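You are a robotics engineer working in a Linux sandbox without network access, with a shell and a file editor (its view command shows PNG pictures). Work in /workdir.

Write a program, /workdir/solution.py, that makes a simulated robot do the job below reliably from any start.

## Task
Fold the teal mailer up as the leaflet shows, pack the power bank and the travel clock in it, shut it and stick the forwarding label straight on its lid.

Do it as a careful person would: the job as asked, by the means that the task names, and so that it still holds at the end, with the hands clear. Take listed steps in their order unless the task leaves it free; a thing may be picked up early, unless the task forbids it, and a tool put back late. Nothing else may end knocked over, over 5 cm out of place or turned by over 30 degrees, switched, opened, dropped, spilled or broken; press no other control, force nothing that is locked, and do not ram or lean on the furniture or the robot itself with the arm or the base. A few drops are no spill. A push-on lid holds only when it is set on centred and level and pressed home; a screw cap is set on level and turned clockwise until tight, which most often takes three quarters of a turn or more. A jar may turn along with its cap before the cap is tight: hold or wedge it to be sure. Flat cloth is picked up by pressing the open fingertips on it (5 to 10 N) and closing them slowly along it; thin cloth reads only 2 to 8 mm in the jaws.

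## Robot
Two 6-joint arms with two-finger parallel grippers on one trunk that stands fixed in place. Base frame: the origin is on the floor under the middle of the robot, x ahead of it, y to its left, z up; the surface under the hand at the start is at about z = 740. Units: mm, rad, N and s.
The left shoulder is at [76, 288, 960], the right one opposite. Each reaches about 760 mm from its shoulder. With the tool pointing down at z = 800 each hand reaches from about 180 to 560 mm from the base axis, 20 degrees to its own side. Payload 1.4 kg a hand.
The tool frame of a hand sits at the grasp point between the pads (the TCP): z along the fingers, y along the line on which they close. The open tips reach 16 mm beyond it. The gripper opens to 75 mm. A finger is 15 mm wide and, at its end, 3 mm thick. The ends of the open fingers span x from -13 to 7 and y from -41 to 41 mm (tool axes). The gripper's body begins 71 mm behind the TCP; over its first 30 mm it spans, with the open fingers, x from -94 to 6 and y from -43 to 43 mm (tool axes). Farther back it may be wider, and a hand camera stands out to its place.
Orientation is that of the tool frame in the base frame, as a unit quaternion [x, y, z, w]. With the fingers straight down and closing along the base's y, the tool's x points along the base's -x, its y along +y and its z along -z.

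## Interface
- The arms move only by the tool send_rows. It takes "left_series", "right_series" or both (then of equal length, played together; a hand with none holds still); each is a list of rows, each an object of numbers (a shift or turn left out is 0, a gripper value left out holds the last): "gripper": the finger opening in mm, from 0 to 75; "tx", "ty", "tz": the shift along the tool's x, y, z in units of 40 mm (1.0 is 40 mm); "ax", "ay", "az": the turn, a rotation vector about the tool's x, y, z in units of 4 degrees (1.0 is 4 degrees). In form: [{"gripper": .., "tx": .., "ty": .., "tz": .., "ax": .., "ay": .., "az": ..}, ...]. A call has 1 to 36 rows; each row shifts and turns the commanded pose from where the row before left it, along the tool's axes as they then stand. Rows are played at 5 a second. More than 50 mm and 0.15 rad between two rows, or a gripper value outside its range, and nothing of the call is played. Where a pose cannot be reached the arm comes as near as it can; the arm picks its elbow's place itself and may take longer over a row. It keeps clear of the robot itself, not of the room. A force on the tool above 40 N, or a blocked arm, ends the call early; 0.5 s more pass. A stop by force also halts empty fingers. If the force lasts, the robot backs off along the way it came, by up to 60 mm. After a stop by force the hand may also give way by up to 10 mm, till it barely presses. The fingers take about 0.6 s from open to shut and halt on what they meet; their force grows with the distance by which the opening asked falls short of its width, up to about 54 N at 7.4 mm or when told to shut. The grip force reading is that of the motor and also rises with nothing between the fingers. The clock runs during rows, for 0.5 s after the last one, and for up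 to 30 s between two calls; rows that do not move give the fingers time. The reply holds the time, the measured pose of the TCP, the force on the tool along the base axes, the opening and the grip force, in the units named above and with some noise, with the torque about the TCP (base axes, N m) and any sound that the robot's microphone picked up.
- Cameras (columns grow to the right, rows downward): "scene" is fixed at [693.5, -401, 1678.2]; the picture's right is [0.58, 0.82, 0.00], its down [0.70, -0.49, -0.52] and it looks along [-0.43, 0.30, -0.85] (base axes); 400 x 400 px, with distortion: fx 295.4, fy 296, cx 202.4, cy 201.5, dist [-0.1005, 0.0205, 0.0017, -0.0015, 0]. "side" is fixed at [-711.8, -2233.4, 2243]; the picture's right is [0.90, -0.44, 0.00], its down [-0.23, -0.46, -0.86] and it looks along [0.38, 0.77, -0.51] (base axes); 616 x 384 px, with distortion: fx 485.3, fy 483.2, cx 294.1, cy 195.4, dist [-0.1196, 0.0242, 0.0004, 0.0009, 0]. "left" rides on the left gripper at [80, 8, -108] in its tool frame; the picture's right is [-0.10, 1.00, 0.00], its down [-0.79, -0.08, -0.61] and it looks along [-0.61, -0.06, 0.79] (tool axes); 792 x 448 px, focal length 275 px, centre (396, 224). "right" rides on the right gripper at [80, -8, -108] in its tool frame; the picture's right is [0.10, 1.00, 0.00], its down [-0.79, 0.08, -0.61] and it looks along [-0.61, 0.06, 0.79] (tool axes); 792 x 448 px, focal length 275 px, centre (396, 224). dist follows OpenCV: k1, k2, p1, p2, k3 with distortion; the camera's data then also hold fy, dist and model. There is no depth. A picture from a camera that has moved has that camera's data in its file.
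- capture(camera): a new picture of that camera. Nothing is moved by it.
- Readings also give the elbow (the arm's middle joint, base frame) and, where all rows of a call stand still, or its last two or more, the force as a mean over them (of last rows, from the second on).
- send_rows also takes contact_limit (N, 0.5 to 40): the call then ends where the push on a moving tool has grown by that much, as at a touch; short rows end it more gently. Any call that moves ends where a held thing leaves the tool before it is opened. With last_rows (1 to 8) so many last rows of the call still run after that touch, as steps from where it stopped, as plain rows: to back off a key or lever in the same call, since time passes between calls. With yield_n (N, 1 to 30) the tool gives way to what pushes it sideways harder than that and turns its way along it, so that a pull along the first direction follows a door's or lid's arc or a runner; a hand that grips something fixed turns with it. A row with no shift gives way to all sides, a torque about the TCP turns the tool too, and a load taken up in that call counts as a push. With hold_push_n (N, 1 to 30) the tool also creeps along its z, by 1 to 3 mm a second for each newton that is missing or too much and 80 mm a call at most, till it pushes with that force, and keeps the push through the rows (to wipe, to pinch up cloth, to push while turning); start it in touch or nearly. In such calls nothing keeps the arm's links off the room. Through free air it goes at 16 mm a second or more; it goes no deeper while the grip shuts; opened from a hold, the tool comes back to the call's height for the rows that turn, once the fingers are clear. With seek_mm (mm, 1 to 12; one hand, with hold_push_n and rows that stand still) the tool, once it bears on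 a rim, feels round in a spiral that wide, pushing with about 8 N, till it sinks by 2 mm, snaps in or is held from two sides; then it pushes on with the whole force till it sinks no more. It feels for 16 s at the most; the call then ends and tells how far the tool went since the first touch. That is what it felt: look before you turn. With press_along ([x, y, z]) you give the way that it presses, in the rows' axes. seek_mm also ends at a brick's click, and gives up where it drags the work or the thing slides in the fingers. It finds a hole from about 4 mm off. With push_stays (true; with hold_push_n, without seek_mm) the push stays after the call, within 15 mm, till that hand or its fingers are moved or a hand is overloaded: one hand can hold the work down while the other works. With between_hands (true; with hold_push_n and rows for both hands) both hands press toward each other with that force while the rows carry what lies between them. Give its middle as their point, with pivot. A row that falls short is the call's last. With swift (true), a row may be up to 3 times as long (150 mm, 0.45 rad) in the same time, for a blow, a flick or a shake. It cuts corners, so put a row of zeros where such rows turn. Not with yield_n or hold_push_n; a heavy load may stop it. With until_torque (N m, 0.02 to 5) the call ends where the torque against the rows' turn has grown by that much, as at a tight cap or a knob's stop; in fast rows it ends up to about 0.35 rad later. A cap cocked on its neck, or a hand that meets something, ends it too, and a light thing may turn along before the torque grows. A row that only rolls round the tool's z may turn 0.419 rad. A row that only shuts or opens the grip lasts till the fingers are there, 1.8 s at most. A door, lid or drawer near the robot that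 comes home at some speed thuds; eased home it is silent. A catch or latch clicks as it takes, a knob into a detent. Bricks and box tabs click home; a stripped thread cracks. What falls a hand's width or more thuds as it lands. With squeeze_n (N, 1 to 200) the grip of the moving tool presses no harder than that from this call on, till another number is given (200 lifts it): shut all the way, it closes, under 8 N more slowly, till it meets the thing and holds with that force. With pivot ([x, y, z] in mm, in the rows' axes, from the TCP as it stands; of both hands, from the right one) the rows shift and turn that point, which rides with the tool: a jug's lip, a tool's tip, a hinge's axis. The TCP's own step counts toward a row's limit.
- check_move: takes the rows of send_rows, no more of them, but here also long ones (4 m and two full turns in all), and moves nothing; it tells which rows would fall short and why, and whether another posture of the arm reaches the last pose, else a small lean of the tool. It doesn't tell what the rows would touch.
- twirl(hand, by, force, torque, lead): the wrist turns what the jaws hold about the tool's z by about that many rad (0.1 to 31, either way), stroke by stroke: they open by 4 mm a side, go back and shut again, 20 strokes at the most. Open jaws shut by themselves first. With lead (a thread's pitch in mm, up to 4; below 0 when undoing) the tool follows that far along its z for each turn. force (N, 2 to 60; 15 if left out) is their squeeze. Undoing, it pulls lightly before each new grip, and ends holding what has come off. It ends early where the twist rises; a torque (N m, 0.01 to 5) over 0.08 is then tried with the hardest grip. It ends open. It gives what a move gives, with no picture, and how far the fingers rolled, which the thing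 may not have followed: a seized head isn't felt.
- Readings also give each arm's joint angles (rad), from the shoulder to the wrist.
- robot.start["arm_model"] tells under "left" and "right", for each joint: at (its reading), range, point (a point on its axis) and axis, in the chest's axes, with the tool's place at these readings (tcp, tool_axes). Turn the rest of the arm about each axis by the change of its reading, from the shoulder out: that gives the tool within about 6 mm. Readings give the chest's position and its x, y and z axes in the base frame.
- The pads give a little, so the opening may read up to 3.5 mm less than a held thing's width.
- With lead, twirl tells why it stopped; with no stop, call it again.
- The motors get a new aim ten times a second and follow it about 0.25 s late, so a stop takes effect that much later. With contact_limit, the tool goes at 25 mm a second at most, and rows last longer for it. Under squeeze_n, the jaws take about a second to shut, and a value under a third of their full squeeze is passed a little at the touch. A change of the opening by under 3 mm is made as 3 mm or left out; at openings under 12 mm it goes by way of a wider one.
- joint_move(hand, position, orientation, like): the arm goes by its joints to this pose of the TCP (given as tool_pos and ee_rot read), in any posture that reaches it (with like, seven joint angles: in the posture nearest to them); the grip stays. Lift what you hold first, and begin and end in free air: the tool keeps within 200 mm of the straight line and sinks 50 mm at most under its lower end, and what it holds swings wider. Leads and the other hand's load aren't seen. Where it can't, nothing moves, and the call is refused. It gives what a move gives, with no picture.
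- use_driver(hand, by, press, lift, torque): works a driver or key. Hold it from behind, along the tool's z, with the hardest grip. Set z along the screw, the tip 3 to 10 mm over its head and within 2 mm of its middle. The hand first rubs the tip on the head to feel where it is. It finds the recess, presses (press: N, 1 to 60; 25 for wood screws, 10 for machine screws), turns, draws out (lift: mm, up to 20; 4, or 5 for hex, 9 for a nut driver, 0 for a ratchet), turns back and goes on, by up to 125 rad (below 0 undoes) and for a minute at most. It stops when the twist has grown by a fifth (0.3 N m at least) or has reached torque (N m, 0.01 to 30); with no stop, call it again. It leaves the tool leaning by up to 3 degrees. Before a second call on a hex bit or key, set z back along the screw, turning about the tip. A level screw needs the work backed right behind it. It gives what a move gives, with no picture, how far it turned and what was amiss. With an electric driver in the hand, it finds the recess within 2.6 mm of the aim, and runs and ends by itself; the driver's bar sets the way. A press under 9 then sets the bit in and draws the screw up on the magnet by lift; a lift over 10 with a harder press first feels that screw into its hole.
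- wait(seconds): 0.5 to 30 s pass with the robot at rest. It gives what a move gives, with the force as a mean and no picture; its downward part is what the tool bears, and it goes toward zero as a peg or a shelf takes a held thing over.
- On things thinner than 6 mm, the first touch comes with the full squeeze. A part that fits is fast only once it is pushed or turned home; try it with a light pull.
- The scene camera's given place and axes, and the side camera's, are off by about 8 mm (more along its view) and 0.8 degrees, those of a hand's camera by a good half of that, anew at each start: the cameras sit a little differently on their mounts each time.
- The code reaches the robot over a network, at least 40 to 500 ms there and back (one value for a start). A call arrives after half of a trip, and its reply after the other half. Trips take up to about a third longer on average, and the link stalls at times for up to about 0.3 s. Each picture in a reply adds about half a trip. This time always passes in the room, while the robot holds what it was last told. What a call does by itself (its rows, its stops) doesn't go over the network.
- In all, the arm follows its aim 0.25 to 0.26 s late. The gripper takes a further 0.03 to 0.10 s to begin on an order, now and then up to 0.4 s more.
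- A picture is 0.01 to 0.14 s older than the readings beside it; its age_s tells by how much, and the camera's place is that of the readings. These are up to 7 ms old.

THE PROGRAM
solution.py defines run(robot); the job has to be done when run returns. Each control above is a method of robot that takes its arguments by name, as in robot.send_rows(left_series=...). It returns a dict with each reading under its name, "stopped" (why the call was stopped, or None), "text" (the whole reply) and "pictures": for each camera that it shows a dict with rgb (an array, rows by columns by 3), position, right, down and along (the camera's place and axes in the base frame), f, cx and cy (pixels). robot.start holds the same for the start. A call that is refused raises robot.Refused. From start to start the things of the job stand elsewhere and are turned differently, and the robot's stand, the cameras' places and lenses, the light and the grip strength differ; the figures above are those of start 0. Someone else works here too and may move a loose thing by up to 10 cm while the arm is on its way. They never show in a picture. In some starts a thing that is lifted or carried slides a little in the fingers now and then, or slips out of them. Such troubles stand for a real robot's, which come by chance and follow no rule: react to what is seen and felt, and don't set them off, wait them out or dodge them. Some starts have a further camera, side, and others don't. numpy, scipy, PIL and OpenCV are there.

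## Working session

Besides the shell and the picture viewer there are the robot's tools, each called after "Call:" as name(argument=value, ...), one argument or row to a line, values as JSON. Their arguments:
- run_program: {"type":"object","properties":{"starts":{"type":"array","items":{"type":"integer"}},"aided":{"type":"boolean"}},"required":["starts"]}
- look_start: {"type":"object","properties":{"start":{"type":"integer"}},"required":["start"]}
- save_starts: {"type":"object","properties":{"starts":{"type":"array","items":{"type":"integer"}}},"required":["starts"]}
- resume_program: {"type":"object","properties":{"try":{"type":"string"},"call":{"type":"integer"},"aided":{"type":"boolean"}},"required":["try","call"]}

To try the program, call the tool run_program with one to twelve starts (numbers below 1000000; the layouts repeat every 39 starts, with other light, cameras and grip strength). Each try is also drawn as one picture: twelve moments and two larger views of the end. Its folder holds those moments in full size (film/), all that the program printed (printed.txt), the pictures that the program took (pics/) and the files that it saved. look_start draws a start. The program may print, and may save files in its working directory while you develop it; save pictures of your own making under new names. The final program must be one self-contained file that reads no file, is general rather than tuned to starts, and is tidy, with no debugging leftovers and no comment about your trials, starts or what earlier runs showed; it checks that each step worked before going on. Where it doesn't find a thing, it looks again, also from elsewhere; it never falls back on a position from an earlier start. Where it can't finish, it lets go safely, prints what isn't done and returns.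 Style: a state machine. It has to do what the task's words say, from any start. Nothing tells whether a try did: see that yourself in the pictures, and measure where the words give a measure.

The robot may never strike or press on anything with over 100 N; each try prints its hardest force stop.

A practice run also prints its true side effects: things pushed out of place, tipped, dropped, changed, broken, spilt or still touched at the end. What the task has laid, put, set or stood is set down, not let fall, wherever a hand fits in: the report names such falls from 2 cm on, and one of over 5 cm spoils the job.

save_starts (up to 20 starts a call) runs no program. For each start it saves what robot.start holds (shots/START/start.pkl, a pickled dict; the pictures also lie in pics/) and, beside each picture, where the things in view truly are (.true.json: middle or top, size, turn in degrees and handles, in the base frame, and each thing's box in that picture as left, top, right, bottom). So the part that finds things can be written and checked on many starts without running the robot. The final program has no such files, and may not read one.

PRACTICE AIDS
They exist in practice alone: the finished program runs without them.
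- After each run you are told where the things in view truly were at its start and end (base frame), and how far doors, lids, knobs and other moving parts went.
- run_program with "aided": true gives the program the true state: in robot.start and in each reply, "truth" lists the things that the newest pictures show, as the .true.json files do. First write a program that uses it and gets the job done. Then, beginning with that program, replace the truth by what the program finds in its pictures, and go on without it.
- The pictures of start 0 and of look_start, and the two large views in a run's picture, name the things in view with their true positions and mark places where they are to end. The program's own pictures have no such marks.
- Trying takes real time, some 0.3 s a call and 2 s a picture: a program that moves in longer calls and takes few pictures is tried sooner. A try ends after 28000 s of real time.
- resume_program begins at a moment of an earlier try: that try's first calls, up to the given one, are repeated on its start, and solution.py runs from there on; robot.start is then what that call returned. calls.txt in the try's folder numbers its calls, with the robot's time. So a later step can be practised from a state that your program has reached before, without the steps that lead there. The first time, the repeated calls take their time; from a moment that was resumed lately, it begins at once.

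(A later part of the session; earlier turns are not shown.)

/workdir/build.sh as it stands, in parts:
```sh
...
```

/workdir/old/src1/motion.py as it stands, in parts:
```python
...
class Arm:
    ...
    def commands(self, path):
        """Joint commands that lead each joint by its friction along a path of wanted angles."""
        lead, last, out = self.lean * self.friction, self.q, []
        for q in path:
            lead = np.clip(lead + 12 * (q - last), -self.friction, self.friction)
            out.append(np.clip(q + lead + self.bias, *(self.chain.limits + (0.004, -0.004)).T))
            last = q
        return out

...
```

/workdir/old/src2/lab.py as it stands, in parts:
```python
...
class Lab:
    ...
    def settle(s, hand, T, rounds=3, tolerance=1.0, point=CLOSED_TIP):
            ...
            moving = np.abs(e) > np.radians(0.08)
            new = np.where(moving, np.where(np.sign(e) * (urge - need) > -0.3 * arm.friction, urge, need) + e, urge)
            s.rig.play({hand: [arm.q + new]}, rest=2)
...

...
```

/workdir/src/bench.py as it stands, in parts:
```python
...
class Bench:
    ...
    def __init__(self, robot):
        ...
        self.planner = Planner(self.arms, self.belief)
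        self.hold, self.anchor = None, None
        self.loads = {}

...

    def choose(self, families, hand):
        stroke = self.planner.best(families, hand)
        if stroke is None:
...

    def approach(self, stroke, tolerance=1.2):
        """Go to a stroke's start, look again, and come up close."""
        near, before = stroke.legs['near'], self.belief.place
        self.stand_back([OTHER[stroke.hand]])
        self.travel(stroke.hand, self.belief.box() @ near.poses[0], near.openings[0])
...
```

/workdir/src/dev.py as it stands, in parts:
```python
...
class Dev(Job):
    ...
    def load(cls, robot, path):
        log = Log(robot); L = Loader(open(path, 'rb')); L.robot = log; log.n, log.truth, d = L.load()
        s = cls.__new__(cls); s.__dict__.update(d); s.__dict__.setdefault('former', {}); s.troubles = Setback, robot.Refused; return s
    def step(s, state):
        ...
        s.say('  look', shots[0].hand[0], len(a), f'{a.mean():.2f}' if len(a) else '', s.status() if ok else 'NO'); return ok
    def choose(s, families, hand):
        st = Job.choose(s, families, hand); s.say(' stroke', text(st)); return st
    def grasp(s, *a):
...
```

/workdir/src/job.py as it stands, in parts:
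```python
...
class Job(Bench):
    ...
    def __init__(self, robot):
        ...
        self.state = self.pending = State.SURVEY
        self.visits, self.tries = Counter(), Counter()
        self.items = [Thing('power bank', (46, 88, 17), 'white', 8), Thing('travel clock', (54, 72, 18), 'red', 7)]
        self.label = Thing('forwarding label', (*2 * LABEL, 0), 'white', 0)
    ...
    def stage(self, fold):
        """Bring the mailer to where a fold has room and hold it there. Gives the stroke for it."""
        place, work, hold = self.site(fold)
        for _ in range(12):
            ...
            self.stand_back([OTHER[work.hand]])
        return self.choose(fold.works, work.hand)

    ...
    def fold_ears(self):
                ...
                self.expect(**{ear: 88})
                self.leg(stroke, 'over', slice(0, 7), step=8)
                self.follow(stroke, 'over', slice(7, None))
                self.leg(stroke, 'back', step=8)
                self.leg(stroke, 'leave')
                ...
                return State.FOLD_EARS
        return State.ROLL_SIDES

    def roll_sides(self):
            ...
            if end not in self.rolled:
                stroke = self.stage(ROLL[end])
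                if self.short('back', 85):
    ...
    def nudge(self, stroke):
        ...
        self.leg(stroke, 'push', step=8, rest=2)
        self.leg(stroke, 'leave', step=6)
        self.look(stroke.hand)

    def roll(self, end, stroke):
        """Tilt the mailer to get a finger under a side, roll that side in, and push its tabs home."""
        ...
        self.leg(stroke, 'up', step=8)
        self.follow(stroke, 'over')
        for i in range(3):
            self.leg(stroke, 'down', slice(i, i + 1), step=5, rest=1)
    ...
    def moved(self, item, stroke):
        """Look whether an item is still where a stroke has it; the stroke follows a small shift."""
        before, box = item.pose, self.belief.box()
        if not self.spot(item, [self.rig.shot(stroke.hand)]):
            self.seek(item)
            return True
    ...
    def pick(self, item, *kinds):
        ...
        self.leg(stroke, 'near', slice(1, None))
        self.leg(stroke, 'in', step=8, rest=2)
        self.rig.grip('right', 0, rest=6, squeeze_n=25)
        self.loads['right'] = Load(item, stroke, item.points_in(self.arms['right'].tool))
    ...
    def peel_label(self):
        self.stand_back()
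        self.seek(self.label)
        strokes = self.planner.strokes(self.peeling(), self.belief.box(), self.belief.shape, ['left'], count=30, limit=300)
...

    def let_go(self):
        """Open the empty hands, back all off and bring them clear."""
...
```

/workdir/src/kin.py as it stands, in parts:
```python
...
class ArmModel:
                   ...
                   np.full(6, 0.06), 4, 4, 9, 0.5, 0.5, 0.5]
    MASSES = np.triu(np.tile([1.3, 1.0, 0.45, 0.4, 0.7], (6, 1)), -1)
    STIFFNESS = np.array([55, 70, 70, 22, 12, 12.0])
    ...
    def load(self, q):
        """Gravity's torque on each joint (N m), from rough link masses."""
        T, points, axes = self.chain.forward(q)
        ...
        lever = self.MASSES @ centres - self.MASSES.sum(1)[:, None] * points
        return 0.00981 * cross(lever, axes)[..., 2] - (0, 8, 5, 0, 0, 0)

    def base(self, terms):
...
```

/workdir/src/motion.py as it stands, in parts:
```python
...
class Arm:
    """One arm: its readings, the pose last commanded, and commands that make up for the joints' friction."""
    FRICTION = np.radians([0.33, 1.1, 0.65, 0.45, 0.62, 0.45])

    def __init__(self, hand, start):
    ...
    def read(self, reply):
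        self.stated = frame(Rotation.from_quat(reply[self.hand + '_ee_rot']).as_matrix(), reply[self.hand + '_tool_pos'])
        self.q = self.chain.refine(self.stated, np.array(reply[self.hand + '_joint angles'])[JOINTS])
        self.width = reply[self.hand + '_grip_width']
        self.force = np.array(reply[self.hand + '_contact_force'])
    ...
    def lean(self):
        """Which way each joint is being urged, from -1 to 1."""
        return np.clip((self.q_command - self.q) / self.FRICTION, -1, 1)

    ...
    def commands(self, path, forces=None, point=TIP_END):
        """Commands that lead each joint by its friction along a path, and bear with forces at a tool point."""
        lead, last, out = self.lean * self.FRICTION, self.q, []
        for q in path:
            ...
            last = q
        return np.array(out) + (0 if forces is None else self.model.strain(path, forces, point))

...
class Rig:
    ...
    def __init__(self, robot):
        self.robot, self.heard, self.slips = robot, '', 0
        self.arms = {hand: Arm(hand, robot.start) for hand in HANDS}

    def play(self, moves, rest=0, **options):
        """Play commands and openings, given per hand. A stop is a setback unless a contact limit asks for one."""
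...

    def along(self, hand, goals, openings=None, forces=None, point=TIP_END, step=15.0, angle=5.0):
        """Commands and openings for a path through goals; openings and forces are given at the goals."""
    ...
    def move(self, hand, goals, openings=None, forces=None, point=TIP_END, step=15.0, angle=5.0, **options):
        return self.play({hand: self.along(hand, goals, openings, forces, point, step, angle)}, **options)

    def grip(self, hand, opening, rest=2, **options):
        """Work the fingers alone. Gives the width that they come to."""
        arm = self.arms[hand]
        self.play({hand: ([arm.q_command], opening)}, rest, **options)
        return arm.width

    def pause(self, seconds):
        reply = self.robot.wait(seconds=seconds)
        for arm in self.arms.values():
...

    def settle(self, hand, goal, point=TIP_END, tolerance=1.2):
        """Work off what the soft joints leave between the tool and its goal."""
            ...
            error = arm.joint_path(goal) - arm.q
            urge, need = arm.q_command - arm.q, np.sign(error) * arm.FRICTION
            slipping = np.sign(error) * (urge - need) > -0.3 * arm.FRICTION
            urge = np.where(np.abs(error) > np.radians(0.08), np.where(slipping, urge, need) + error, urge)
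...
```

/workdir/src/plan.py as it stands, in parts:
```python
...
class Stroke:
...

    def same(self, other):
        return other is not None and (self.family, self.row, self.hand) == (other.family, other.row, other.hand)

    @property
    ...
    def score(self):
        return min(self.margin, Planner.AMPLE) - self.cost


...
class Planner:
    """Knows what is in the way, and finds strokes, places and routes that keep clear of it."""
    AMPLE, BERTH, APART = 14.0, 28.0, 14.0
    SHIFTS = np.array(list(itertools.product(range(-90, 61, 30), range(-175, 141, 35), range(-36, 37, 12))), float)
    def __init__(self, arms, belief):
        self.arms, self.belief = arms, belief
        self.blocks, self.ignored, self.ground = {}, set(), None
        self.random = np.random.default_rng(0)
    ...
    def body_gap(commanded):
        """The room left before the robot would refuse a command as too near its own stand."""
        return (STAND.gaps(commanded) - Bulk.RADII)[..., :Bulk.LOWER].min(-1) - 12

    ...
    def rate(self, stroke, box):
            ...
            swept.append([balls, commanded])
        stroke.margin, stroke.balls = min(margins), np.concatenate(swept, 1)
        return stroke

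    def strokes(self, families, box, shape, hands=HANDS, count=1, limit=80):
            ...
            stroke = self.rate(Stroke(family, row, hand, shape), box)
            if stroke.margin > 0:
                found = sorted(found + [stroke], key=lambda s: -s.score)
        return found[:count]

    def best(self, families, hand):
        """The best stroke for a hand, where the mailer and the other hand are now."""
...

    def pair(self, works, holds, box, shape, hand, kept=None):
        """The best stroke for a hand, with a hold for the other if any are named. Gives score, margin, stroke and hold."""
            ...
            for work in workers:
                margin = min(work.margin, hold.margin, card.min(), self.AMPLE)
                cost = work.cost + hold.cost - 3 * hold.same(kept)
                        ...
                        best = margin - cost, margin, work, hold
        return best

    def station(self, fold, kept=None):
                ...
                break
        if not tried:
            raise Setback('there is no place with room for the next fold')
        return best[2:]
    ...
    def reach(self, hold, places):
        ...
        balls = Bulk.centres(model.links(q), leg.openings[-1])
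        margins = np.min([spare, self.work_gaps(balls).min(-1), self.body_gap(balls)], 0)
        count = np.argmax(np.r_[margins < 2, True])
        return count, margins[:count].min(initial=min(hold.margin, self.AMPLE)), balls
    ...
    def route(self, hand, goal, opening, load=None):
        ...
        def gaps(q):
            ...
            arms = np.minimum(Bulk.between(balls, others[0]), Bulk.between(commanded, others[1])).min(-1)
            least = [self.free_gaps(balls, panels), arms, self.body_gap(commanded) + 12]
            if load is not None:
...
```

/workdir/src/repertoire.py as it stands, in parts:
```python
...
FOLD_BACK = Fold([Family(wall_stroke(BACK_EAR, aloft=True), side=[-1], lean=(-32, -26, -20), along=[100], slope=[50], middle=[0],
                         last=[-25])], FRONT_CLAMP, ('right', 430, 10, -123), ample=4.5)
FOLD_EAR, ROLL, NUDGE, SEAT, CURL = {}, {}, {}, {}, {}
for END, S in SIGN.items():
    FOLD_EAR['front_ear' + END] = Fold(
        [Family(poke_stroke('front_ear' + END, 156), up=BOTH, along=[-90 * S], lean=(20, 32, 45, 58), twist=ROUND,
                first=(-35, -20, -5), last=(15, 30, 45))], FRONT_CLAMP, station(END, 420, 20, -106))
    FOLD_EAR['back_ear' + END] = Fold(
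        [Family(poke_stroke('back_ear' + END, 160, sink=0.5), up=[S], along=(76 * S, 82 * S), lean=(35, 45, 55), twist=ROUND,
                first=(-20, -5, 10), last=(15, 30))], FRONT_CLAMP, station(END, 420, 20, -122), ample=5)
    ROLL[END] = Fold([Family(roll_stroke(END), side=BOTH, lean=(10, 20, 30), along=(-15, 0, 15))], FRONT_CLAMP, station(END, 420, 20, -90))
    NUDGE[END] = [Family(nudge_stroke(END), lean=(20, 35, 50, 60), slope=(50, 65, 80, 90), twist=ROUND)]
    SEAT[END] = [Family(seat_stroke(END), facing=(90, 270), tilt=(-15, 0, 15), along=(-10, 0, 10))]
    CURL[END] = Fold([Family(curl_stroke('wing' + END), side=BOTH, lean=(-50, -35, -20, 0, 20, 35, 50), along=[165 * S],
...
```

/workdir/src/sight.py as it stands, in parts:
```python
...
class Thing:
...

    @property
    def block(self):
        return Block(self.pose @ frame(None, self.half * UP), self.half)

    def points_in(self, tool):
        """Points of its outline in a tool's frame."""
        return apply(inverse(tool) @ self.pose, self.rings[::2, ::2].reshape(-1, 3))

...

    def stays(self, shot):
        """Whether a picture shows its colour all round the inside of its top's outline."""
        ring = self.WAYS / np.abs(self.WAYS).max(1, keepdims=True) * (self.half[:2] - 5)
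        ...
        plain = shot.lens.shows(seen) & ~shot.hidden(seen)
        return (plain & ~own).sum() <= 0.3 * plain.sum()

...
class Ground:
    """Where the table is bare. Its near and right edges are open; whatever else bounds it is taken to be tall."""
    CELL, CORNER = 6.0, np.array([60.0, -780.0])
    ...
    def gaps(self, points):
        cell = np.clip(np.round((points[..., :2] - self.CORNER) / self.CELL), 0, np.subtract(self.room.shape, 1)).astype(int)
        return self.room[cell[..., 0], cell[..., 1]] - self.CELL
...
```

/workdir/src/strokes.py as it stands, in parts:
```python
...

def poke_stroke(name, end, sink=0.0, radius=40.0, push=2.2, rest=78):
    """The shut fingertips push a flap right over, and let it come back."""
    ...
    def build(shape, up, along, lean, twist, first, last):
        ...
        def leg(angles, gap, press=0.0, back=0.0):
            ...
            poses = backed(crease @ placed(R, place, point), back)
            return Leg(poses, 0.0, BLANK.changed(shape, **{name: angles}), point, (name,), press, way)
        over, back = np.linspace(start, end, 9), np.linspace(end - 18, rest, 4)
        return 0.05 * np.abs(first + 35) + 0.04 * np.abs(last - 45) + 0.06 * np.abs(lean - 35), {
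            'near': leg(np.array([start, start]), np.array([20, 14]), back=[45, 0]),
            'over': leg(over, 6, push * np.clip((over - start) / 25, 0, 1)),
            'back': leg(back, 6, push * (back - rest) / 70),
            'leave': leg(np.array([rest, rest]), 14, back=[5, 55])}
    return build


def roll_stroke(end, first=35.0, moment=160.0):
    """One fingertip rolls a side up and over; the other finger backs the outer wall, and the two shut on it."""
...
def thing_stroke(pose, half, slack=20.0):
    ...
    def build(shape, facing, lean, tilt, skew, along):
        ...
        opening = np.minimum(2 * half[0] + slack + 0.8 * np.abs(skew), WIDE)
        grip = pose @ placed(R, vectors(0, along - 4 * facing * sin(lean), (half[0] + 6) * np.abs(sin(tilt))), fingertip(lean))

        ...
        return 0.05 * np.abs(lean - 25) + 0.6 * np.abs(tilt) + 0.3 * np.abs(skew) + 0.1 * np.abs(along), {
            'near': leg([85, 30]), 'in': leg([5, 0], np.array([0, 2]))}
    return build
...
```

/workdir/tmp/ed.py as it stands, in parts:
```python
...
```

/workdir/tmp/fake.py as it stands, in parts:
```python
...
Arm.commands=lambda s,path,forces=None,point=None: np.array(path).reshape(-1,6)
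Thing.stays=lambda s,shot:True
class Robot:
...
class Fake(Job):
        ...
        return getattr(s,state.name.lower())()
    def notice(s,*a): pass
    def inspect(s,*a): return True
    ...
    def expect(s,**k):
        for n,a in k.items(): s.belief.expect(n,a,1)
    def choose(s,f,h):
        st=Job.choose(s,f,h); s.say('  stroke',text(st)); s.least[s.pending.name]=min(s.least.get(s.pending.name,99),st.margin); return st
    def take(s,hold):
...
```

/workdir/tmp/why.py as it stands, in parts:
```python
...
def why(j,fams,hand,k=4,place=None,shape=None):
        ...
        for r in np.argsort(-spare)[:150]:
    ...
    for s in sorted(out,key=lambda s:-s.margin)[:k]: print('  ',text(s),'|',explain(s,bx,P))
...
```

```bash
cd /workdir && cp -r src src_before117 && cd tmp && cat > e1.py <<'EOF'
from ed import *
# --- load dependent friction
sub('kin','''    MASSES = np.triu(''','''    USUAL_LOAD = np.array([0, 8, 5, 0, 0, 0])
    MASSES = np.triu(''')
sub('kin','''        """Gravity's torque on each joint (N m), from rough link masses."""''','''        """Gravity's torque on each joint beyond the usual (N m), from rough link masses."""''')
sub('kin',"[..., 2] - (0, 8, 5, 0, 0, 0)\n","""[..., 2] - self.USUAL_LOAD

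    def friction(self, q):
        \"\"\"How far each joint must be urged before it moves.\"\"\"
        return np.radians((0.33, 0.15, 0.15, 0.45, 0.62, 0.5) + (0, 0.115, 0.11, 0.2, 0, 0) * np.abs(self.load(q) + self.USUAL_LOAD))
""")
sub('motion',"    FRICTION = np.radians([0.33, 1.1, 0.65, 0.45, 0.62, 0.45])\n","")
sub('motion','''        self.stated = frame(Rotation.from_quat(reply[self.hand + '_ee_rot']).as_matrix(), reply[self.hand + '_tool_pos'])
        self.q = self.chain.refine(self.stated, np.array(reply[self.hand + '_joint angles'])[JOINTS])
''','''        position, orientation, angles = (reply[f'{self.hand}_{name}'] for name in ('tool_pos', 'ee_rot', 'joint angles'))
        self.posture = dict(position=position, orientation=orientation, like=angles)
        self.stated = frame(Rotation.from_quat(orientation).as_matrix(), position)
        self.q = self.chain.refine(self.stated, np.array(angles)[JOINTS])
        self.friction = self.model.friction(self.q)
''')
sub('motion',"(self.q_command - self.q) / self.FRICTION","(self.q_command - self.q) / self.friction")
swap('motion',"        lead, last, out = self.lean * self.FRICTION","        return np.array(out)",'''        lead, last, out = self.lean * self.friction, self.q, []
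        for q, friction in zip(path, self.model.friction(path)):
            lead = np.clip(lead + 12 * (q - last), -friction, friction)
            out.append(q + lead)
            last = q
''')
sub('motion',"np.sign(error) * arm.FRICTION","np.sign(error) * arm.friction")
sub('motion',"-0.3 * arm.FRICTION","-0.3 * arm.friction")
swap('motion',"    def play(self, moves","    def along(",'''    def take_in(self, reply):
        self.heard += ''.join(line for line in reply['text'].splitlines() if 'heard' in line)
        for arm in self.arms.values():
            arm.read(reply)

    def play(self, moves, rest=0, **options):
        """Play commands and openings, given per hand. It goes on after a mere slip in the fingers."""
        steps = {hand: self.arms[hand].even(*move) for hand, move in moves.items()}
        length = max(map(len, steps.values())) + rest
        steps = {hand: some + [some[-1]] * (length - len(some)) for hand, some in steps.items()}
        for first in range(0, length, 36):
            series = {hand + '_series': self.arms[hand].rows(some[first:first + 36]) for hand, some in steps.items()}
            reply = self.robot.send_rows(**series, **options)
            self.take_in(reply)
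            if reply['stopped']:
                left = {hand: ([arm.q_command], None) for hand, arm in self.arms.items()}
                for arm in self.arms.values():
                    arm.resync()
                slip = re.search(r'row (\\d+).*left the tool', reply['text'])
                if not slip:
                    raise Setback(f"a move ended early: {reply['stopped']}")
                first = min(first + int(slip[1]), length - 1)
                left.update({hand: tuple(zip(*some[first:])) for hand, some in steps.items()})
                return self.play(left, **options)
            if 'short by' in reply['text']:
                for hand in steps:
                    self.stay(hand)
                raise Setback('a move fell short')

    def stay(self, hand):
        """Command an arm to where it is, so that its command is known again."""
        self.arms[hand].resync()
        self.take_in(self.robot.joint_move(hand=hand, **self.arms[hand].posture))

''')
sub('motion',"self.robot, self.heard, self.slips = robot, '', 0","self.robot, self.heard = robot, ''")
sub('motion',"        return self.play({hand: self.along(","        self.play({hand: self.along(")
swap('motion',"    def grip(self","    def settle(",'''    def grip(self, hand, opening, rest=2, **options):
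        """Work the fingers alone."""
        self.play({hand: ([self.arms[hand].q_command], opening)}, rest, **options)

    def pause(self, seconds):
        self.take_in(self.robot.wait(seconds=seconds))

''')
# --- leaflet leans back
sub('sight','whatever else bounds it is taken to be tall."""','whatever else bounds it is tall, and leans back like the leaflet."""')
sub('sight',"        cell = np.clip(np.round((points[..., :2] - self.CORNER) / self.CELL)","        feet = points[..., :2] - 0.4 * np.clip(points[..., 2:] - TABLE_Z, 0, 250) * X[:2]\n        cell = np.clip(np.round((feet - self.CORNER) / self.CELL)")
sub('sight',"return (plain & ~own).sum() <= 0.3 * plain.sum()","return plain.sum() >= least and (plain & ~own).sum() <= 0.3 * plain.sum()")
sub('sight',"def stays(self, shot):","def stays(self, shot, least=0):")
sub('sight','''inside of its top's outline."""''','''inside of its top's outline, at so many points at least."""''')
# --- planner
sub('plan',"[..., :Bulk.LOWER].min(-1) - 12","[..., :Bulk.LOWER].min(-1) - 20")
sub('plan',"self.body_gap(commanded) + 12]","self.body_gap(commanded) + 14]")
sub('plan',"self.body_gap(balls)], 0)\n        count","self.body_gap(balls) + 2 * leg.forces[-1, 2]], 0)\n        count")
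sub('plan','''    def same(self, other):
        return other is not None and (self.family, self.row, self.hand) == (other.family, other.row, other.hand)
''','''    @property
    def key(self):
        return self.family, self.row, self.hand

    def same(self, other):
        return other is not None and self.key == other.key
''')
sub('plan',"        return min(self.margin, Planner.AMPLE) - self.cost\n",'''        return worth_of(self.margin) - self.cost


def worth_of(margin):
    """What some room is worth: nothing more once it is ample, and a tight fit is a last resort."""
    return np.minimum(margin, Planner.AMPLE) + 3 * np.minimum(margin, 0)
''')
sub('plan',"AMPLE, BERTH, APART = 14.0, 28.0, 14.0","AMPLE, TIGHT, BERTH, APART = 14.0, -3.0, 28.0, 14.0")
sub('plan',"self.blocks, self.ignored, self.ground = {}, set(), None","self.blocks, self.ignored, self.ground, self.failures = {}, set(), None, Counter()")
sub('plan',"        stroke.margin, stroke.balls = min(margins), np.concatenate(swept, 1)\n","        stroke.margin, stroke.balls = min(margins), np.concatenate(swept, 1)\n        stroke.cost += 3 * self.failures[stroke.key]\n")
sub('plan',"            if stroke.margin > 0:\n                found","            if stroke.margin > self.TIGHT:\n                found")
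swap('plan',"    def best(self","    def pair(",'''    def best(self, families, hand, planned=None):
        """The best stroke for a hand, where the mailer and the other hand are now."""
        box, shape = self.belief.box(), self.belief.shape
        found = self.strokes(families, box, shape, [hand], count=24, limit=150)
        if planned:
            found.append(self.rate(Stroke(*planned.key, shape), box))
        for stroke in found:
            stroke.margin = min(stroke.margin, stroke.gap_to(self.arms[OTHER[hand]].balls) - self.APART / 2)
        return max((stroke for stroke in found if stroke.margin > self.TIGHT), key=lambda stroke: stroke.score, default=None)

''')
swap('plan',"                margin = min(work.margin, hold.margin, card.min(), self.AMPLE)","        return best\n",'''                margin = min(work.margin, hold.margin, card.min())
                cost = work.cost + hold.cost - 3 * hold.same(kept)
                if worth_of(margin) - cost > best[0]:
                    margin = min(margin, work.gap_to(pressed) - self.APART)
                    if margin > self.TIGHT and worth_of(margin) - cost > best[0]:
                        best = worth_of(margin) - cost, margin, work, hold
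''')
sub('plan',"        if not tried:\n","        if best[0] == -np.inf:\n")
# --- strokes
sub('strokes',"def poke_stroke(name, end, sink=0.0, radius=40.0, push=2.2, rest=78):","def poke_stroke(name, end, sink=0.0, radius=37.0, push=1.0, rest=78):")
sub('strokes',"point, (name,), press, way)","point, (name,) * int(np.min(gap) < 10), press, way)")
sub('strokes',"'near': leg([85, 30]), 'in': leg([5, 0], np.array([0, 2]))}","'near': leg([85, 30]), 'in': leg([5, 0], np.array([0, 1]))}")
sub('strokes',"(half[0] + 6) * np.abs(sin(tilt)))","3.5 + (half[0] + 6) * np.abs(sin(tilt)))")
sub('repertoire',"FOLD_EAR, ROLL, NUDGE, SEAT, CURL = {}, {}, {}, {}, {}","""NUDGE = Fold([Family(nudge_stroke(end), lean=(20, 35, 50, 60), slope=(50, 65, 80, 90), twist=ROUND) for end in SIGN], FRONT_CLAMP,
             *(station(end, 420, 20, yaw) for end in SIGN for yaw in (-90, -120)), ample=6)
FOLD_EAR, ROLL, SEAT, CURL = {}, {}, {}, {}""")
swap('repertoire',"    NUDGE[END] =","    SEAT[END]","")
# --- bench, job
sub('bench',"        self.hold, self.anchor = None, None\n","        self.hold, self.anchor, self.latest = None, None, None\n")
sub('bench','''    def choose(self, families, hand):
        stroke = self.planner.best(families, hand)''','''    def choose(self, families, hand, planned=None):
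        stroke = self.planner.best(families, hand, planned)''')
sub('bench',"        near, before = stroke.legs['near'], self.belief.place\n        self.stand_back","        near, before, self.latest = stroke.legs['near'], self.belief.place, stroke\n        self.stand_back")
sub('job',"        self.visits, self.tries = Counter(), Counter()\n","        self.visits, self.tries, self.staged = Counter(), Counter(), None\n")
sub('job','''Gives the stroke for it."""
''','''Gives the stroke for it, another if it comes up again."""
        if fold is self.staged and self.latest:
            self.planner.failures[self.latest.key] += 1
        self.staged, self.latest = fold, None
''')
sub('job',"self.choose(fold.works, work.hand)","self.choose(fold.works, work.hand, work)")
sub('job','''                self.leg(stroke, 'over', slice(0, 7), step=8)
                self.follow(stroke, 'over', slice(7, None))
''','''                self.follow(stroke, 'over')
''')
swap('job',"                stroke = self.stage(ROLL[end])","                return State.ROLL_SIDES",'''                if not self.rolled and self.short('back', 85):
                    self.nudge(self.stage(NUDGE))
                else:
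                    self.roll(end, self.stage(ROLL[end]))
''')
sub('job',"        self.leg(stroke, 'leave', step=6)\n        self.look(stroke.hand)\n","        self.leg(stroke, 'leave', step=6)\n        self.look(stroke.hand)\n        self.tries['back'] += 1\n")
sub('job','''        before, box = item.pose, self.belief.box()
        if not self.spot(item, [self.rig.shot(stroke.hand)]):
''','''        before, box, shot = item.pose, self.belief.box(), self.rig.shot(stroke.hand)
        if not (self.spot(item, [shot]) or item.stays(shot, 6)):
''')
sub('job',"        self.leg(stroke, 'in', step=8, rest=2)\n","        self.leg(stroke, 'in', step=6, rest=2)\n")
swap('job',"    def let_go(self)","        self.stand_back()\n",'''    def back_off(self, hand):
        """Bring a hand up from the work, by the first way that is open to it; an empty one opens."""
        arm = self.arms[hand]
        ways = [lifted(arm.tool, 50), frame(None, (30, 0, 50)) @ arm.tool]
        if hand not in self.loads:
            self.rig.grip(hand, min(arm.width + 30, WIDE), squeeze_n=200)
            ways.insert(0, backed(arm.tool, 60)[0])
        for goal in ways:
            q, spare = arm.model.solve(goal)
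            if spare > 0 and self.planner.body_gap(Bulk.centres(arm.chain.forward(q), arm.width)) > 5:
                self.rig.move(hand, goal, step=8)
                break

    def let_go(self):
        """Bring both hands clear."""
        self.hold = None
        self.belief.lift(0, 0)
        for hand, arm in self.arms.items():
            if arm.tool[2, 3] < TABLE_Z + 200:
                self.back_off(hand)
''')
sub('dev',"    def choose(s, families, hand):\n        st = Job.choose(s, families, hand)","    def choose(s, *a):\n        st = Job.choose(s, *a)")
sub('dev',"s.__dict__.setdefault('former', {}); ","[s.__dict__.setdefault(k, None) for k in ('latest', 'staged')]; s.planner.__dict__.setdefault('failures', Counter()); [a.read(robot.start) for a in s.arms.values() if not hasattr(a, 'friction') and setattr(a, 'friction', a.model.friction(a.q))]; ")
s=open('fake.py').read().replace("def choose(s,f,h):\n        st=Job.choose(s,f,h)","def choose(s,*a):\n        st=Job.choose(s,*a)").replace("Thing.stays=lambda s,shot:True","Thing.stays=lambda s,*a:True")
s=s.replace("        for n,a in k.items(): s.belief.expect(n,a,1)\n","        for n,a in k.items(): s.belief.expect(n,76 if n=='back' and 'back_earL' in k else a,1); s.tries['back']+=(n=='back' and 'back_earL' in k)\n")
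open('fake.py','w').write(s)
EOF
python3 e1.py && cd .. && cat > exp.py <<'EOF'
STOP=[]; Dev.SPY=False; PATIENCE=4
EOF
./build.sh && grep -n "FRICTION\|\.slips\|rig.grip(.*) *[<>]" src/*.py; cd tmp; sed -i "s/ s.tries\['back'\]+=(n=='back' and 'back_earL' in k)//; s/76 if n=='back' and 'back_earL' in k else a,1);/81 if n=='back' and 'back_earL' in k else a,1)/" fake.py; time python3 fake.py -v 7 | tail -80
```

```text
== RAISE_EAR 1s 2
7 1s calls 6+3 rows 112 {'d': 1} {} RAISE_EAR: the mailer does not look as it should raise_ear stage drag drag look
real	0m2.497s
user	0m2.268s
sys	0m0.339s
```

```bash
cd /workdir/tmp; sed -i "s/def notice(s,\*a): pass/def notice(s,*a): return True/" fake.py; time python3 fake.py -v 7 | cut -c1-130 | tail -90
```

```text
  stroke l side=1 lean=0 along=78 m=12
== RAISE_EAR 4s 31
== RAISE_FRONT 4s 31
  drag [ 360.3   39.  -113.6] [ 310.  -40. -131.] [ 326.8  -13.7 -125.2]
  take r x=80 y=0 facing=270 lean=10 m=17
  stroke l side=1 lean=40 along=98 slope=45 middle=0 last=0 m=0
== RAISE_FRONT 7s 52
== FOLD_FRONT 7s 52
  grasp power bank r facing=-1 lean=25 tilt=0 skew=0 along=0 m=19
  stroke r skew=0 facing=-1 lean=25 tilt=0 along=0 m=18
  parked power bank [ 490. -430.]
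  drag [ 326.8  -13.7 -125.2] [ 370.  -75. -143.] [ 361.4  -62.7 -139.4]
  drag [ 361.4  -62.7 -139.4] [ 370.  -75. -143.] [ 370.  -75. -143.]
  stroke r side=1 lean=20 along=-50 m=13
== FOLD_FRONT 18s 85
== FOLD_BACK 18s 85
  take l side=-1 lean=15 along=-40 m=17
  carry [ 370.  -75. -143.] [340. -25. -99.] [340. -25. -99.]
  stroke r side=-1 lean=-26 along=100 slope=50 middle=0 last=-25 m=5
== FOLD_BACK 20s 109
== FOLD_EARS 20s 109
  take l side=-1 lean=42 along=-40 m=21
  carry [340. -25. -99.] [ 420.   20. -106.] [ 420.   20. -106.]
  stroke r up=-1 along=-90 lean=58 twist=180 first=-20 last=15 m=11
== FOLD_EARS 24s 129
  carry [ 420.   20. -106.] [ 420.   20. -122.] [ 420.   20. -122.]
  stroke r up=1 along=82 lean=35 twist=150 first=-20 last=30 m=2
== FOLD_EARS 37s 145
  take r side=1 lean=42 along=40 m=18
  carry [ 420.   20. -122.] [420. -20. -74.] [420. -20. -74.]
  stroke l up=1 along=90 lean=58 twist=180 first=-20 last=15 m=12
== FOLD_EARS 42s 168
  take r side=1 lean=30 along=22 m=39
  carry [420. -20. -74.] [390. -55. -58.] [390. -55. -58.]
  stroke l up=-1 along=-82 lean=35 twist=210 first=-20 last=30 m=2
== FOLD_EARS 61s 191
== ROLL_SIDES 61s 191
  carry [390. -55. -58.] [420. -20. -60.] [420. -20. -60.]
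  take r side=1 lean=42 along=22 m=10
  stroke l lean=50 slope=50 twist=0 m=22
== ROLL_SIDES 63s 205
  carry [420. -20. -60.] [390. -55. -90.] [390. -55. -90.]
  stroke l side=1 lean=30 along=15 m=6
== ROLL_SIDES 67s 229
  take l side=-1 lean=42 along=-22 m=22
  carry [390. -55. -90.] [420.  20. -90.] [420.  20. -90.]
  stroke r side=-1 lean=30 along=0 m=14
== ROLL_SIDES 68s 260
== PACK 68s 260
  stroke r facing=-1 lean=35 tilt=10 skew=0 along=0 m=14
  grasp power bank r facing=-1 tilt=0 skew=0 along=0 lean=35 m=18
== PACK 71s 275
  stroke r facing=-1 lean=35 tilt=-10 skew=0 along=0 m=15
  grasp travel clock r facing=1 tilt=0 skew=0 along=0 lean=35 m=20
== PACK 73s 286
== BEND_TUCK 73s 286
  take l side=1 lean=45 along=0 m=24
  carry [420.  20. -90.] [ 430.   10. -133.] [ 430.   10. -133.]
  stroke r side=-1 lean=45 along=-25 slope=15 back=30 m=18
== BEND_TUCK 76s 301
== CURL_WINGS 76s 301
  carry [ 430.   10. -133.] [430.   0. -50.] [430.  -0. -50.]
  take r side=-1 lean=45 along=0 m=22
  stroke l side=1 lean=-20 along=-165 first=0 last=0 m=13
== CURL_WINGS 78s 324
  carry [430.  -0. -50.] [ 430.    0. -130.] [ 430.    0. -130.]
  take l side=1 lean=45 along=20 m=7
  stroke r side=-1 lean=-20 along=165 first=-20 last=0 m=16
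== CURL_WINGS 80s 347
== SHUT 80s 347
  stroke r side=-1 lean=30 along=0 m=16
== SHUT 81s 371
== PEEL_LABEL 81s 371
== LAY_LABEL 82s 383
  stroke l slope=30 side=1 lean=0 along=42 m=17
  stroke r x=17 y=13 facing=330 lean=30 m=14
  take r x=17 y=13 facing=330 lean=30 m=14
== PRESS_LABEL 82s 393
  stroke r x=17 y=-23 facing=0 lean=15 m=15
  take r x=17 y=-23 facing=0 lean=15 m=15
  stroke r x=-23 y=-23 facing=210 lean=30 m=29
  take r x=-23 y=-23 facing=210 lean=30 m=29
  stroke r x=57 y=-23 facing=0 lean=15 m=18
  take r x=57 y=-23 facing=0 lean=15 m=18
  stroke r x=57 y=25 facing=180 lean=15 m=29
  take r x=57 y=25 facing=180 lean=15 m=29
  stroke r x=-23 y=25 facing=210 lean=30 m=28
  take r x=-23 y=25 facing=210 lean=30 m=28
== FINISH 83s 421
7 82s calls 423+72 rows 3984 {'d': 5, 'P': 2, 't': 16, 's': 11} {'RAISE_FRONT': 0.2, 'FOLD_EARS': 1.7} 
real	1m23.262s
user	1m23.162s
sys	0m0.287s
```

```bash
cd /workdir/tmp; grep -h -A8 "stroke . up=.* along=-\?\(76\|82\)" ../runs/*/dev.txt | grep -E "stroke . up|look" | awk '/stroke/{if(s)print s, "->", l; s=$0; l=""; n=0} /look/{n++; if(n==2){for(i=1;i<=NF;i++) if($i~/^be[LR]=/) l=l" "$i}} END{print s,"->",l}' | grep -E "along=-?(76|82)" | sed 's/ \+/ /g' | tail -30
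cat > w1.py <<'EOF'
from why import *
j=loadck('115_start41',219); j.planner.failures=Counter()
why(j,FOLD_EAR['back_earR'].works,'right',8)
EOF
python3 w1.py
```

```text
246 stroke r up=1 along=82 lean=35 twist=120 first=-5 last=30 m=17 -> beR=86(79) beL=-10?
325 stroke l up=-1 along=-82 lean=35 twist=240 first=-5 last=15 m=5 -> 
258 stroke r up=1 along=82 lean=35 twist=150 first=-20 last=30 m=4 -> beR=88?(82) beL=-11?
331 stroke l up=-1 along=-82 lean=45 twist=240 first=-5 last=30 m=4 -> beR=84 beL=88?(83)
222 stroke r up=1 along=82 lean=35 twist=150 first=-20 last=30 m=4 -> beR=88?(10)
263 stroke r up=1 along=82 lean=35 twist=150 first=-20 last=30 m=6 -> beR=88?(22) beL=-9?
306 stroke r up=1 along=82 lean=35 twist=150 first=-5 last=30 m=10 -> beR=88?(24) beL=-13?
346 stroke r up=1 along=76 lean=35 twist=120 first=-5 last=30 m=14 -> beR=88? beL=-15?
391 stroke l up=-1 along=-82 lean=35 twist=240 first=10 last=30 m=15 -> beR=86? beL=88?(76)
407 stroke l up=-1 along=-76 lean=35 twist=210 first=-20 last=30 m=14 -> beR=86? beL=88?(92)
220 stroke r up=1 along=82 lean=35 twist=150 first=-20 last=30 m=6 -> beR=88?(18) beL=-13?
257 stroke r up=1 along=82 lean=35 twist=150 first=-20 last=30 m=7 -> 
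305 stroke l up=-1 along=-82 lean=35 twist=240 first=10 last=30 m=10 -> beR=82? beL=-12
333 stroke l up=-1 along=-82 lean=35 twist=240 first=10 last=30 m=13 -> beR=81? beL=-14
361 stroke l up=-1 along=-82 lean=35 twist=240 first=10 last=30 m=12 -> beR=81? beL=-19
391 stroke l up=-1 along=-82 lean=35 twist=240 first=-5 last=15 m=7 -> 
209 stroke r up=1 along=82 lean=45 twist=120 first=-5 last=30 m=9 -> beR=88?(22) beL=-15?
242 stroke r up=1 along=76 lean=45 twist=120 first=-5 last=30 m=12 -> beR=88? beL=-15?
312 stroke l up=-1 along=-76 lean=45 twist=240 first=-5 last=30 m=2 -> beR=86? beL=88?(82)
220 stroke r up=1 along=82 lean=35 twist=150 first=-20 last=30 m=1 -> 
   r up=1 along=76 lean=55 twist=120 first=10 last=15 m=-9 | -9 near card@1 back_earR finger4; -7 over card@0 wingR palm6; 1 back card@2 front_earR finger7
   r up=1 along=82 lean=55 twist=120 first=10 last=30 m=-9 | -9 near card@1 back_earR finger4; -6 over card@0 wingR palm6; 8 other
   r up=1 along=82 lean=55 twist=120 first=10 last=15 m=-9 | -9 near card@1 back_earR finger4; -6 over card@0 wingR palm6; 8 back card@0 wingR palm9
   r up=1 along=76 lean=55 twist=120 first=10 last=30 m=-9 | -9 near card@1 wingR palm6; -7 over card@0 wingR palm6; -2 back card@2 front_earR finger7
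   r up=1 along=76 lean=35 twist=270 first=-20 last=30 m=-10 | -10 over card@8 wingR palm5; -3 back card@0 wingR palm5; 24 leave spare j2@1
   r up=1 along=76 lean=45 twist=120 first=10 last=15 m=-10 | -10 near card@1 back_earR finger4; 0 over card@6 front_earR finger7; 0 back card@1 front_earR finger7
   r up=1 along=76 lean=45 twist=120 first=10 last=30 m=-10 | -10 near card@1 back_earR finger4; -9 over card@5 front_earR finger7; -8 back card@2 front_earR finger7
   r up=1 along=82 lean=45 twist=120 first=10 last=15 m=-10 | -10 near card@1 back_earR finger4; 3 over card@8 wingR palm9; 9 back card@1 front_earR finger7
```

```bash
cd /workdir/tmp; cat > e2.py <<'EOF'
from ed import *
sub('strokes',"'near': leg(np.array([start, start]), np.array([20, 14]), back=[45, 0]),\n            'over': leg(over, 6, push","'near': leg(np.array([start, start]), np.array([24, 22]), back=[45, 0]),\n            'over': leg(over, 6, push")
sub('strokes',"'leave': leg(np.array([rest, rest]), 14, back=[5, 55])}\n    return build\n\n\ndef roll","'leave': leg(np.array([rest, rest]), 9, back=[5, 55])}\n    return build\n\n\ndef roll")
EOF
python3 e2.py; cat > w1.py <<'EOF'
from why import *
j=loadck('115_start41',219); j.planner.failures=Counter(); sh=j.belief.shape
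print('back, front folded'); why(j,FOLD_EAR['back_earR'].works,'right',5)
for place in ((420,20,-122),(420,20,-110)):
  print('back, front open',place); why(j,FOLD_EAR['back_earR'].works,'right',5,place=place,shape=BLANK.changed(sh,front_earR=-20))
for place in ((420,20,-122),(420,20,-106)):
  print('front, back folded',place); why(j,FOLD_EAR['front_earR'].works,'right',4,place=place,shape=BLANK.changed(sh,front_earR=-20,back_earR=88))
  print('front, back open',place); why(j,FOLD_EAR['front_earR'].works,'right',4,place=place,shape=BLANK.changed(sh,front_earR=-20,back_earR=0))
EOF
sed -i "s/; s.margin=min(s.margin,s.gap_to(P.arms\[OTHER\[hand\]\].balls)-7); out/; s.margin=min(s.margin,s.gap_to(P.arms[OTHER[hand]].balls)-7 if place is None else 99); out/; s/\[:150\]/[:400]/" why.py; python3 w1.py
```

```text
back, front folded
   r up=1 along=82 lean=45 twist=120 first=-5 last=30 m=4 | 4 over card@6 front_earR finger8; 4 near card@1 back_earR finger4; 5 back card@2 front_earR finger7
   r up=1 along=76 lean=35 twist=150 first=-20 last=30 m=3 | 3 over card@0 wingR palm0; 4 back card@0 front_earR finger12; 4 near card@1 wingR finger13
   r up=1 along=82 lean=35 twist=150 first=-20 last=30 m=3 | 3 over card@0 wingR palm0; 4 near card@1 wingR finger13; 7 back card@0 front_earR finger12
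   r up=1 along=82 lean=45 twist=120 first=-5 last=15 m=3 | 3 over card@8 wingR palm9; 4 near card@1 back_earR finger4; 8 back card@1 front_earR finger7
   r up=1 along=82 lean=35 twist=300 first=-20 last=30 m=-0 | -0 over spare j5@7; -0 back spare j5@0; 3 over card@8 wingR palm8
back, front open (420, 20, -122)
   r up=1 along=82 lean=35 twist=120 first=-5 last=30 m=6 | 6 over card@7 front palm5; 6 back card@0 front palm5; 6 near card@1 back_earR finger4
   r up=1 along=82 lean=35 twist=120 first=-5 last=15 m=6 | 6 over card@8 wingR palm9; 6 near card@1 back_earR finger4; 13 leave spare j2@1
   r up=1 along=76 lean=35 twist=120 first=-5 last=15 m=6 | 6 near card@1 back_earR finger7; 6 over card@8 wingR palm9; 10 back card@0 front_earR palm5
   r up=1 along=82 lean=45 twist=120 first=-5 last=30 m=4 | 4 near card@1 back_earR finger4; 9 other; 10 over card@0 wingR palm6
   r up=1 along=76 lean=35 twist=150 first=-20 last=30 m=3 | 3 over card@0 wingR palm0; 4 near card@1 wingR finger13; 13 near room@1 palm23
back, front open (420, 20, -110)
   r up=1 along=82 lean=35 twist=300 first=10 last=30 m=3 | 3 over card@8 wingR palm8; 4 near room@1 palm0; 5 over room@0 palm0
   r up=1 along=82 lean=35 twist=300 first=-5 last=30 m=3 | 3 near room@1 palm0; 3 over card@8 wingR palm8; 4 over room@0 palm0
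   r up=1 along=76 lean=35 twist=150 first=-20 last=30 m=2 | 2 near spare j5@0; 3 over card@0 wingR palm0; 4 near card@1 wingR finger13
   r up=1 along=82 lean=35 twist=150 first=-20 last=30 m=2 | 2 near spare j5@0; 3 over card@0 wingR palm0; 4 near card@1 wingR finger13
   r up=1 along=82 lean=35 twist=300 first=-20 last=30 m=2 | 2 near room@1 palm0; 3 over room@0 palm0; 3 over card@8 wingR palm8
front, back folded (420, 20, -122)
   r up=-1 along=-90 lean=58 twist=150 first=-20 last=15 m=8 | -4 other; 8 over card@8 front finger4; 8 near body
   r up=-1 along=-90 lean=58 twist=150 first=-5 last=15 m=8 | -4 other; 8 over card@8 front finger4; 18 back card@0 front finger7
   r up=-1 along=-90 lean=45 twist=150 first=-5 last=30 m=6 | 6 near body; 13 over card@8 front finger7; 14 back card@0 tuck arm1
   r up=-1 along=-90 lean=45 twist=150 first=-5 last=15 m=6 | 6 near body; 9 over card@8 front finger7; 17 near spare j2@0
front, back open (420, 20, -122)
   r up=-1 along=-90 lean=58 twist=150 first=-20 last=15 m=8 | -4 other; 8 over card@8 front finger4; 8 near body
   r up=-1 along=-90 lean=58 twist=150 first=-5 last=15 m=8 | -4 other; 8 over card@8 front finger4; 18 back card@0 front finger7
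   r up=-1 along=-90 lean=45 twist=150 first=-5 last=30 m=6 | 6 near body; 13 over card@8 front finger7; 14 back card@0 tuck arm1
   r up=-1 along=-90 lean=45 twist=150 first=-5 last=15 m=6 | 6 near body; 9 over card@8 front finger7; 17 near spare j2@0
front, back folded (420, 20, -106)
   r up=-1 along=-90 lean=45 twist=180 first=-5 last=15 m=10 | 10 back card@0 tuck arm1; 11 over card@7 tuck arm1; 20 near card@1 front_earR finger9
   r up=-1 along=-90 lean=45 twist=150 first=-5 last=15 m=9 | 9 over card@8 front finger7; 16 near spare j2@0; 18 near card@1 front_earR finger6
   r up=-1 along=-90 lean=45 twist=150 first=-20 last=15 m=9 | 9 over card@8 front finger7; 13 near spare j2@0; 17 near urged
   r up=-1 along=-90 lean=32 twist=180 first=-5 last=15 m=9 | 9 near spare j2@0; 12 near room@1 palm23; 13 over room@0 palm23
front, back open (420, 20, -106)
   r up=-1 along=-90 lean=45 twist=180 first=-5 last=15 m=10 | 10 back card@0 tuck arm1; 11 over card@7 tuck arm1; 20 near card@1 front_earR finger9
   r up=-1 along=-90 lean=45 twist=150 first=-5 last=15 m=9 | 9 over card@8 front finger7; 16 near spare j2@0; 18 near card@1 front_earR finger6
   r up=-1 along=-90 lean=45 twist=150 first=-20 last=15 m=9 | 9 over card@8 front finger7; 13 near spare j2@0; 17 near urged
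   r up=-1 along=-90 lean=32 twist=180 first=-5 last=15 m=9 | 9 near spare j2@0; 12 near room@1 palm23; 13 over room@0 palm23
```

```bash
cd /workdir/tmp; cat > wall.py <<'EOF'
from lib import *
for d in sys.argv[1:]:
    for d in sorted(glob.glob(f'/workdir/runs/{d}*')):
        L=readlog(d); t=np.array([l[4] for l in L]); dt=np.diff(t); names=np.array([l[1] for l in L[1:]])
        ck=np.array([l[3].get('clock',np.nan) for l in L]); 
        print(d[-12:],'total %.0f'%(t[-1]-t[0]),'from %.0f'%(t[0]%100000),{n:(int((names==n).sum()),round(float(dt[names==n].mean()),2)) for n in set(names)},'robot s %.0f'%(np.nanmax(ck)-np.nanmin(ck)))
EOF
python3 wall.py 115 102 108 114 107; nproc; free -m; ps aux --sort=-%cpu | head -5
```

```text
/115_start41 total 1270 from 67139 {np.str_('send_rows'): (480, 2.43), np.str_('wait'): (3, 7.75), np.str_('capture'): (96, 0.82)} robot s 1343
/115_start44 total 744 from 67140 {np.str_('send_rows'): (305, 2.18), np.str_('wait'): (2, 9.25), np.str_('capture'): (88, 0.68)} robot s 878
/115_start46 total 549 from 67140 {np.str_('send_rows'): (246, 1.99), np.str_('wait'): (1, 8.06), np.str_('capture'): (84, 0.6)} robot s 730
/115_start49 total 1439 from 67141 {np.str_('send_rows'): (453, 2.74), np.str_('wait'): (2, 9.65), np.str_('capture'): (128, 1.38)} robot s 1604
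/102_start24 total 340 from 61239 {np.str_('send_rows'): (154, 1.87), np.str_('capture'): (72, 0.73)} robot s 553
s/102_start3 total 351 from 61239 {np.str_('send_rows'): (172, 1.76), np.str_('capture'): (85, 0.57)} robot s 507
s/102_start6 total 368 from 61239 {np.str_('send_rows'): (184, 1.76), np.str_('capture'): (82, 0.52)} robot s 504
s/108_start6 total 220 from 64792 {np.str_('send_rows'): (128, 1.6), np.str_('capture'): (28, 0.55)} robot s 243
s/114_start6 total 139 from 66843 {np.str_('send_rows'): (71, 1.74), np.str_('capture'): (28, 0.55)} robot s 175
s/107_start6 total 76 from 64522 {np.str_('send_rows'): (24, 2.73), np.str_('capture'): (10, 1.08)} robot s 63
2
               total        used        free      shared  buff/cache   available
Mem:            3984         385        3538          13         287        3599
Swap:              0           0           0
USER       PID %CPU %MEM    VSZ   RSS TTY      STAT START   TIME COMMAND
root     19507  0.1  0.0      0     0 ?        I    11:13   0:00 [kdamond.0]
root         1  0.1  0.3  65900 13900 ?        S<Ll Dec26   1:08 /process_api --firecracker-init --addr 0.0.0.0:2024 --max-ws-buffer-size 32768 --block-local-connections --log-vsock-port 5002 --control-vsock-port 5001 --listen-vsock-port 2024 --tcp-readiness-only --auth-required
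root     16778  0.0  0.0      0     0 ?        I    09:26   0:01 [kworker/0:1-cgroup_pidlist_destroy]
```

```bash
cd /workdir/tmp; cat > e3.py <<'EOF'
from ed import *
s=open('/workdir/src/repertoire.py').read()
i=s.index("    FOLD_EAR['front_ear' + END]"); j=s.index("    FOLD_EAR['back_ear' + END]"); k=s.index("    ROLL[END]")
open('/workdir/src/repertoire.py','w').write(s[:i]+s[j:k].replace("ample=5","ample=4.5")+s[i:j]+s[k:])
EOF
python3 e3.py; cd ..; echo "STOP=[]; Dev.SPY=False; PATIENCE=6" > exp.py; ./build.sh; cd tmp; /usr/bin/time -v python3 fake.py 3 2>&1 | grep -E "^3|Maxim"; env | grep -i -E "omp|blas"; python3 -c "
import cv2;print(cv2.getNumThreads())"
```

```text
2
```

```bash
cd /workdir/tmp; echo "import resource; print('rss',resource.getrusage(0).ru_maxrss//1024)" > /tmp/r.py; python3 -c "
import fake,resource
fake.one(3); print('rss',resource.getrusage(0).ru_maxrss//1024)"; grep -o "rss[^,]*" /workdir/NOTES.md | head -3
```

```text
3 45s calls 422+70 rows 3766 {'P': 2, 'd': 3, 't': 18, 's': 8} {} 
rss 170
```

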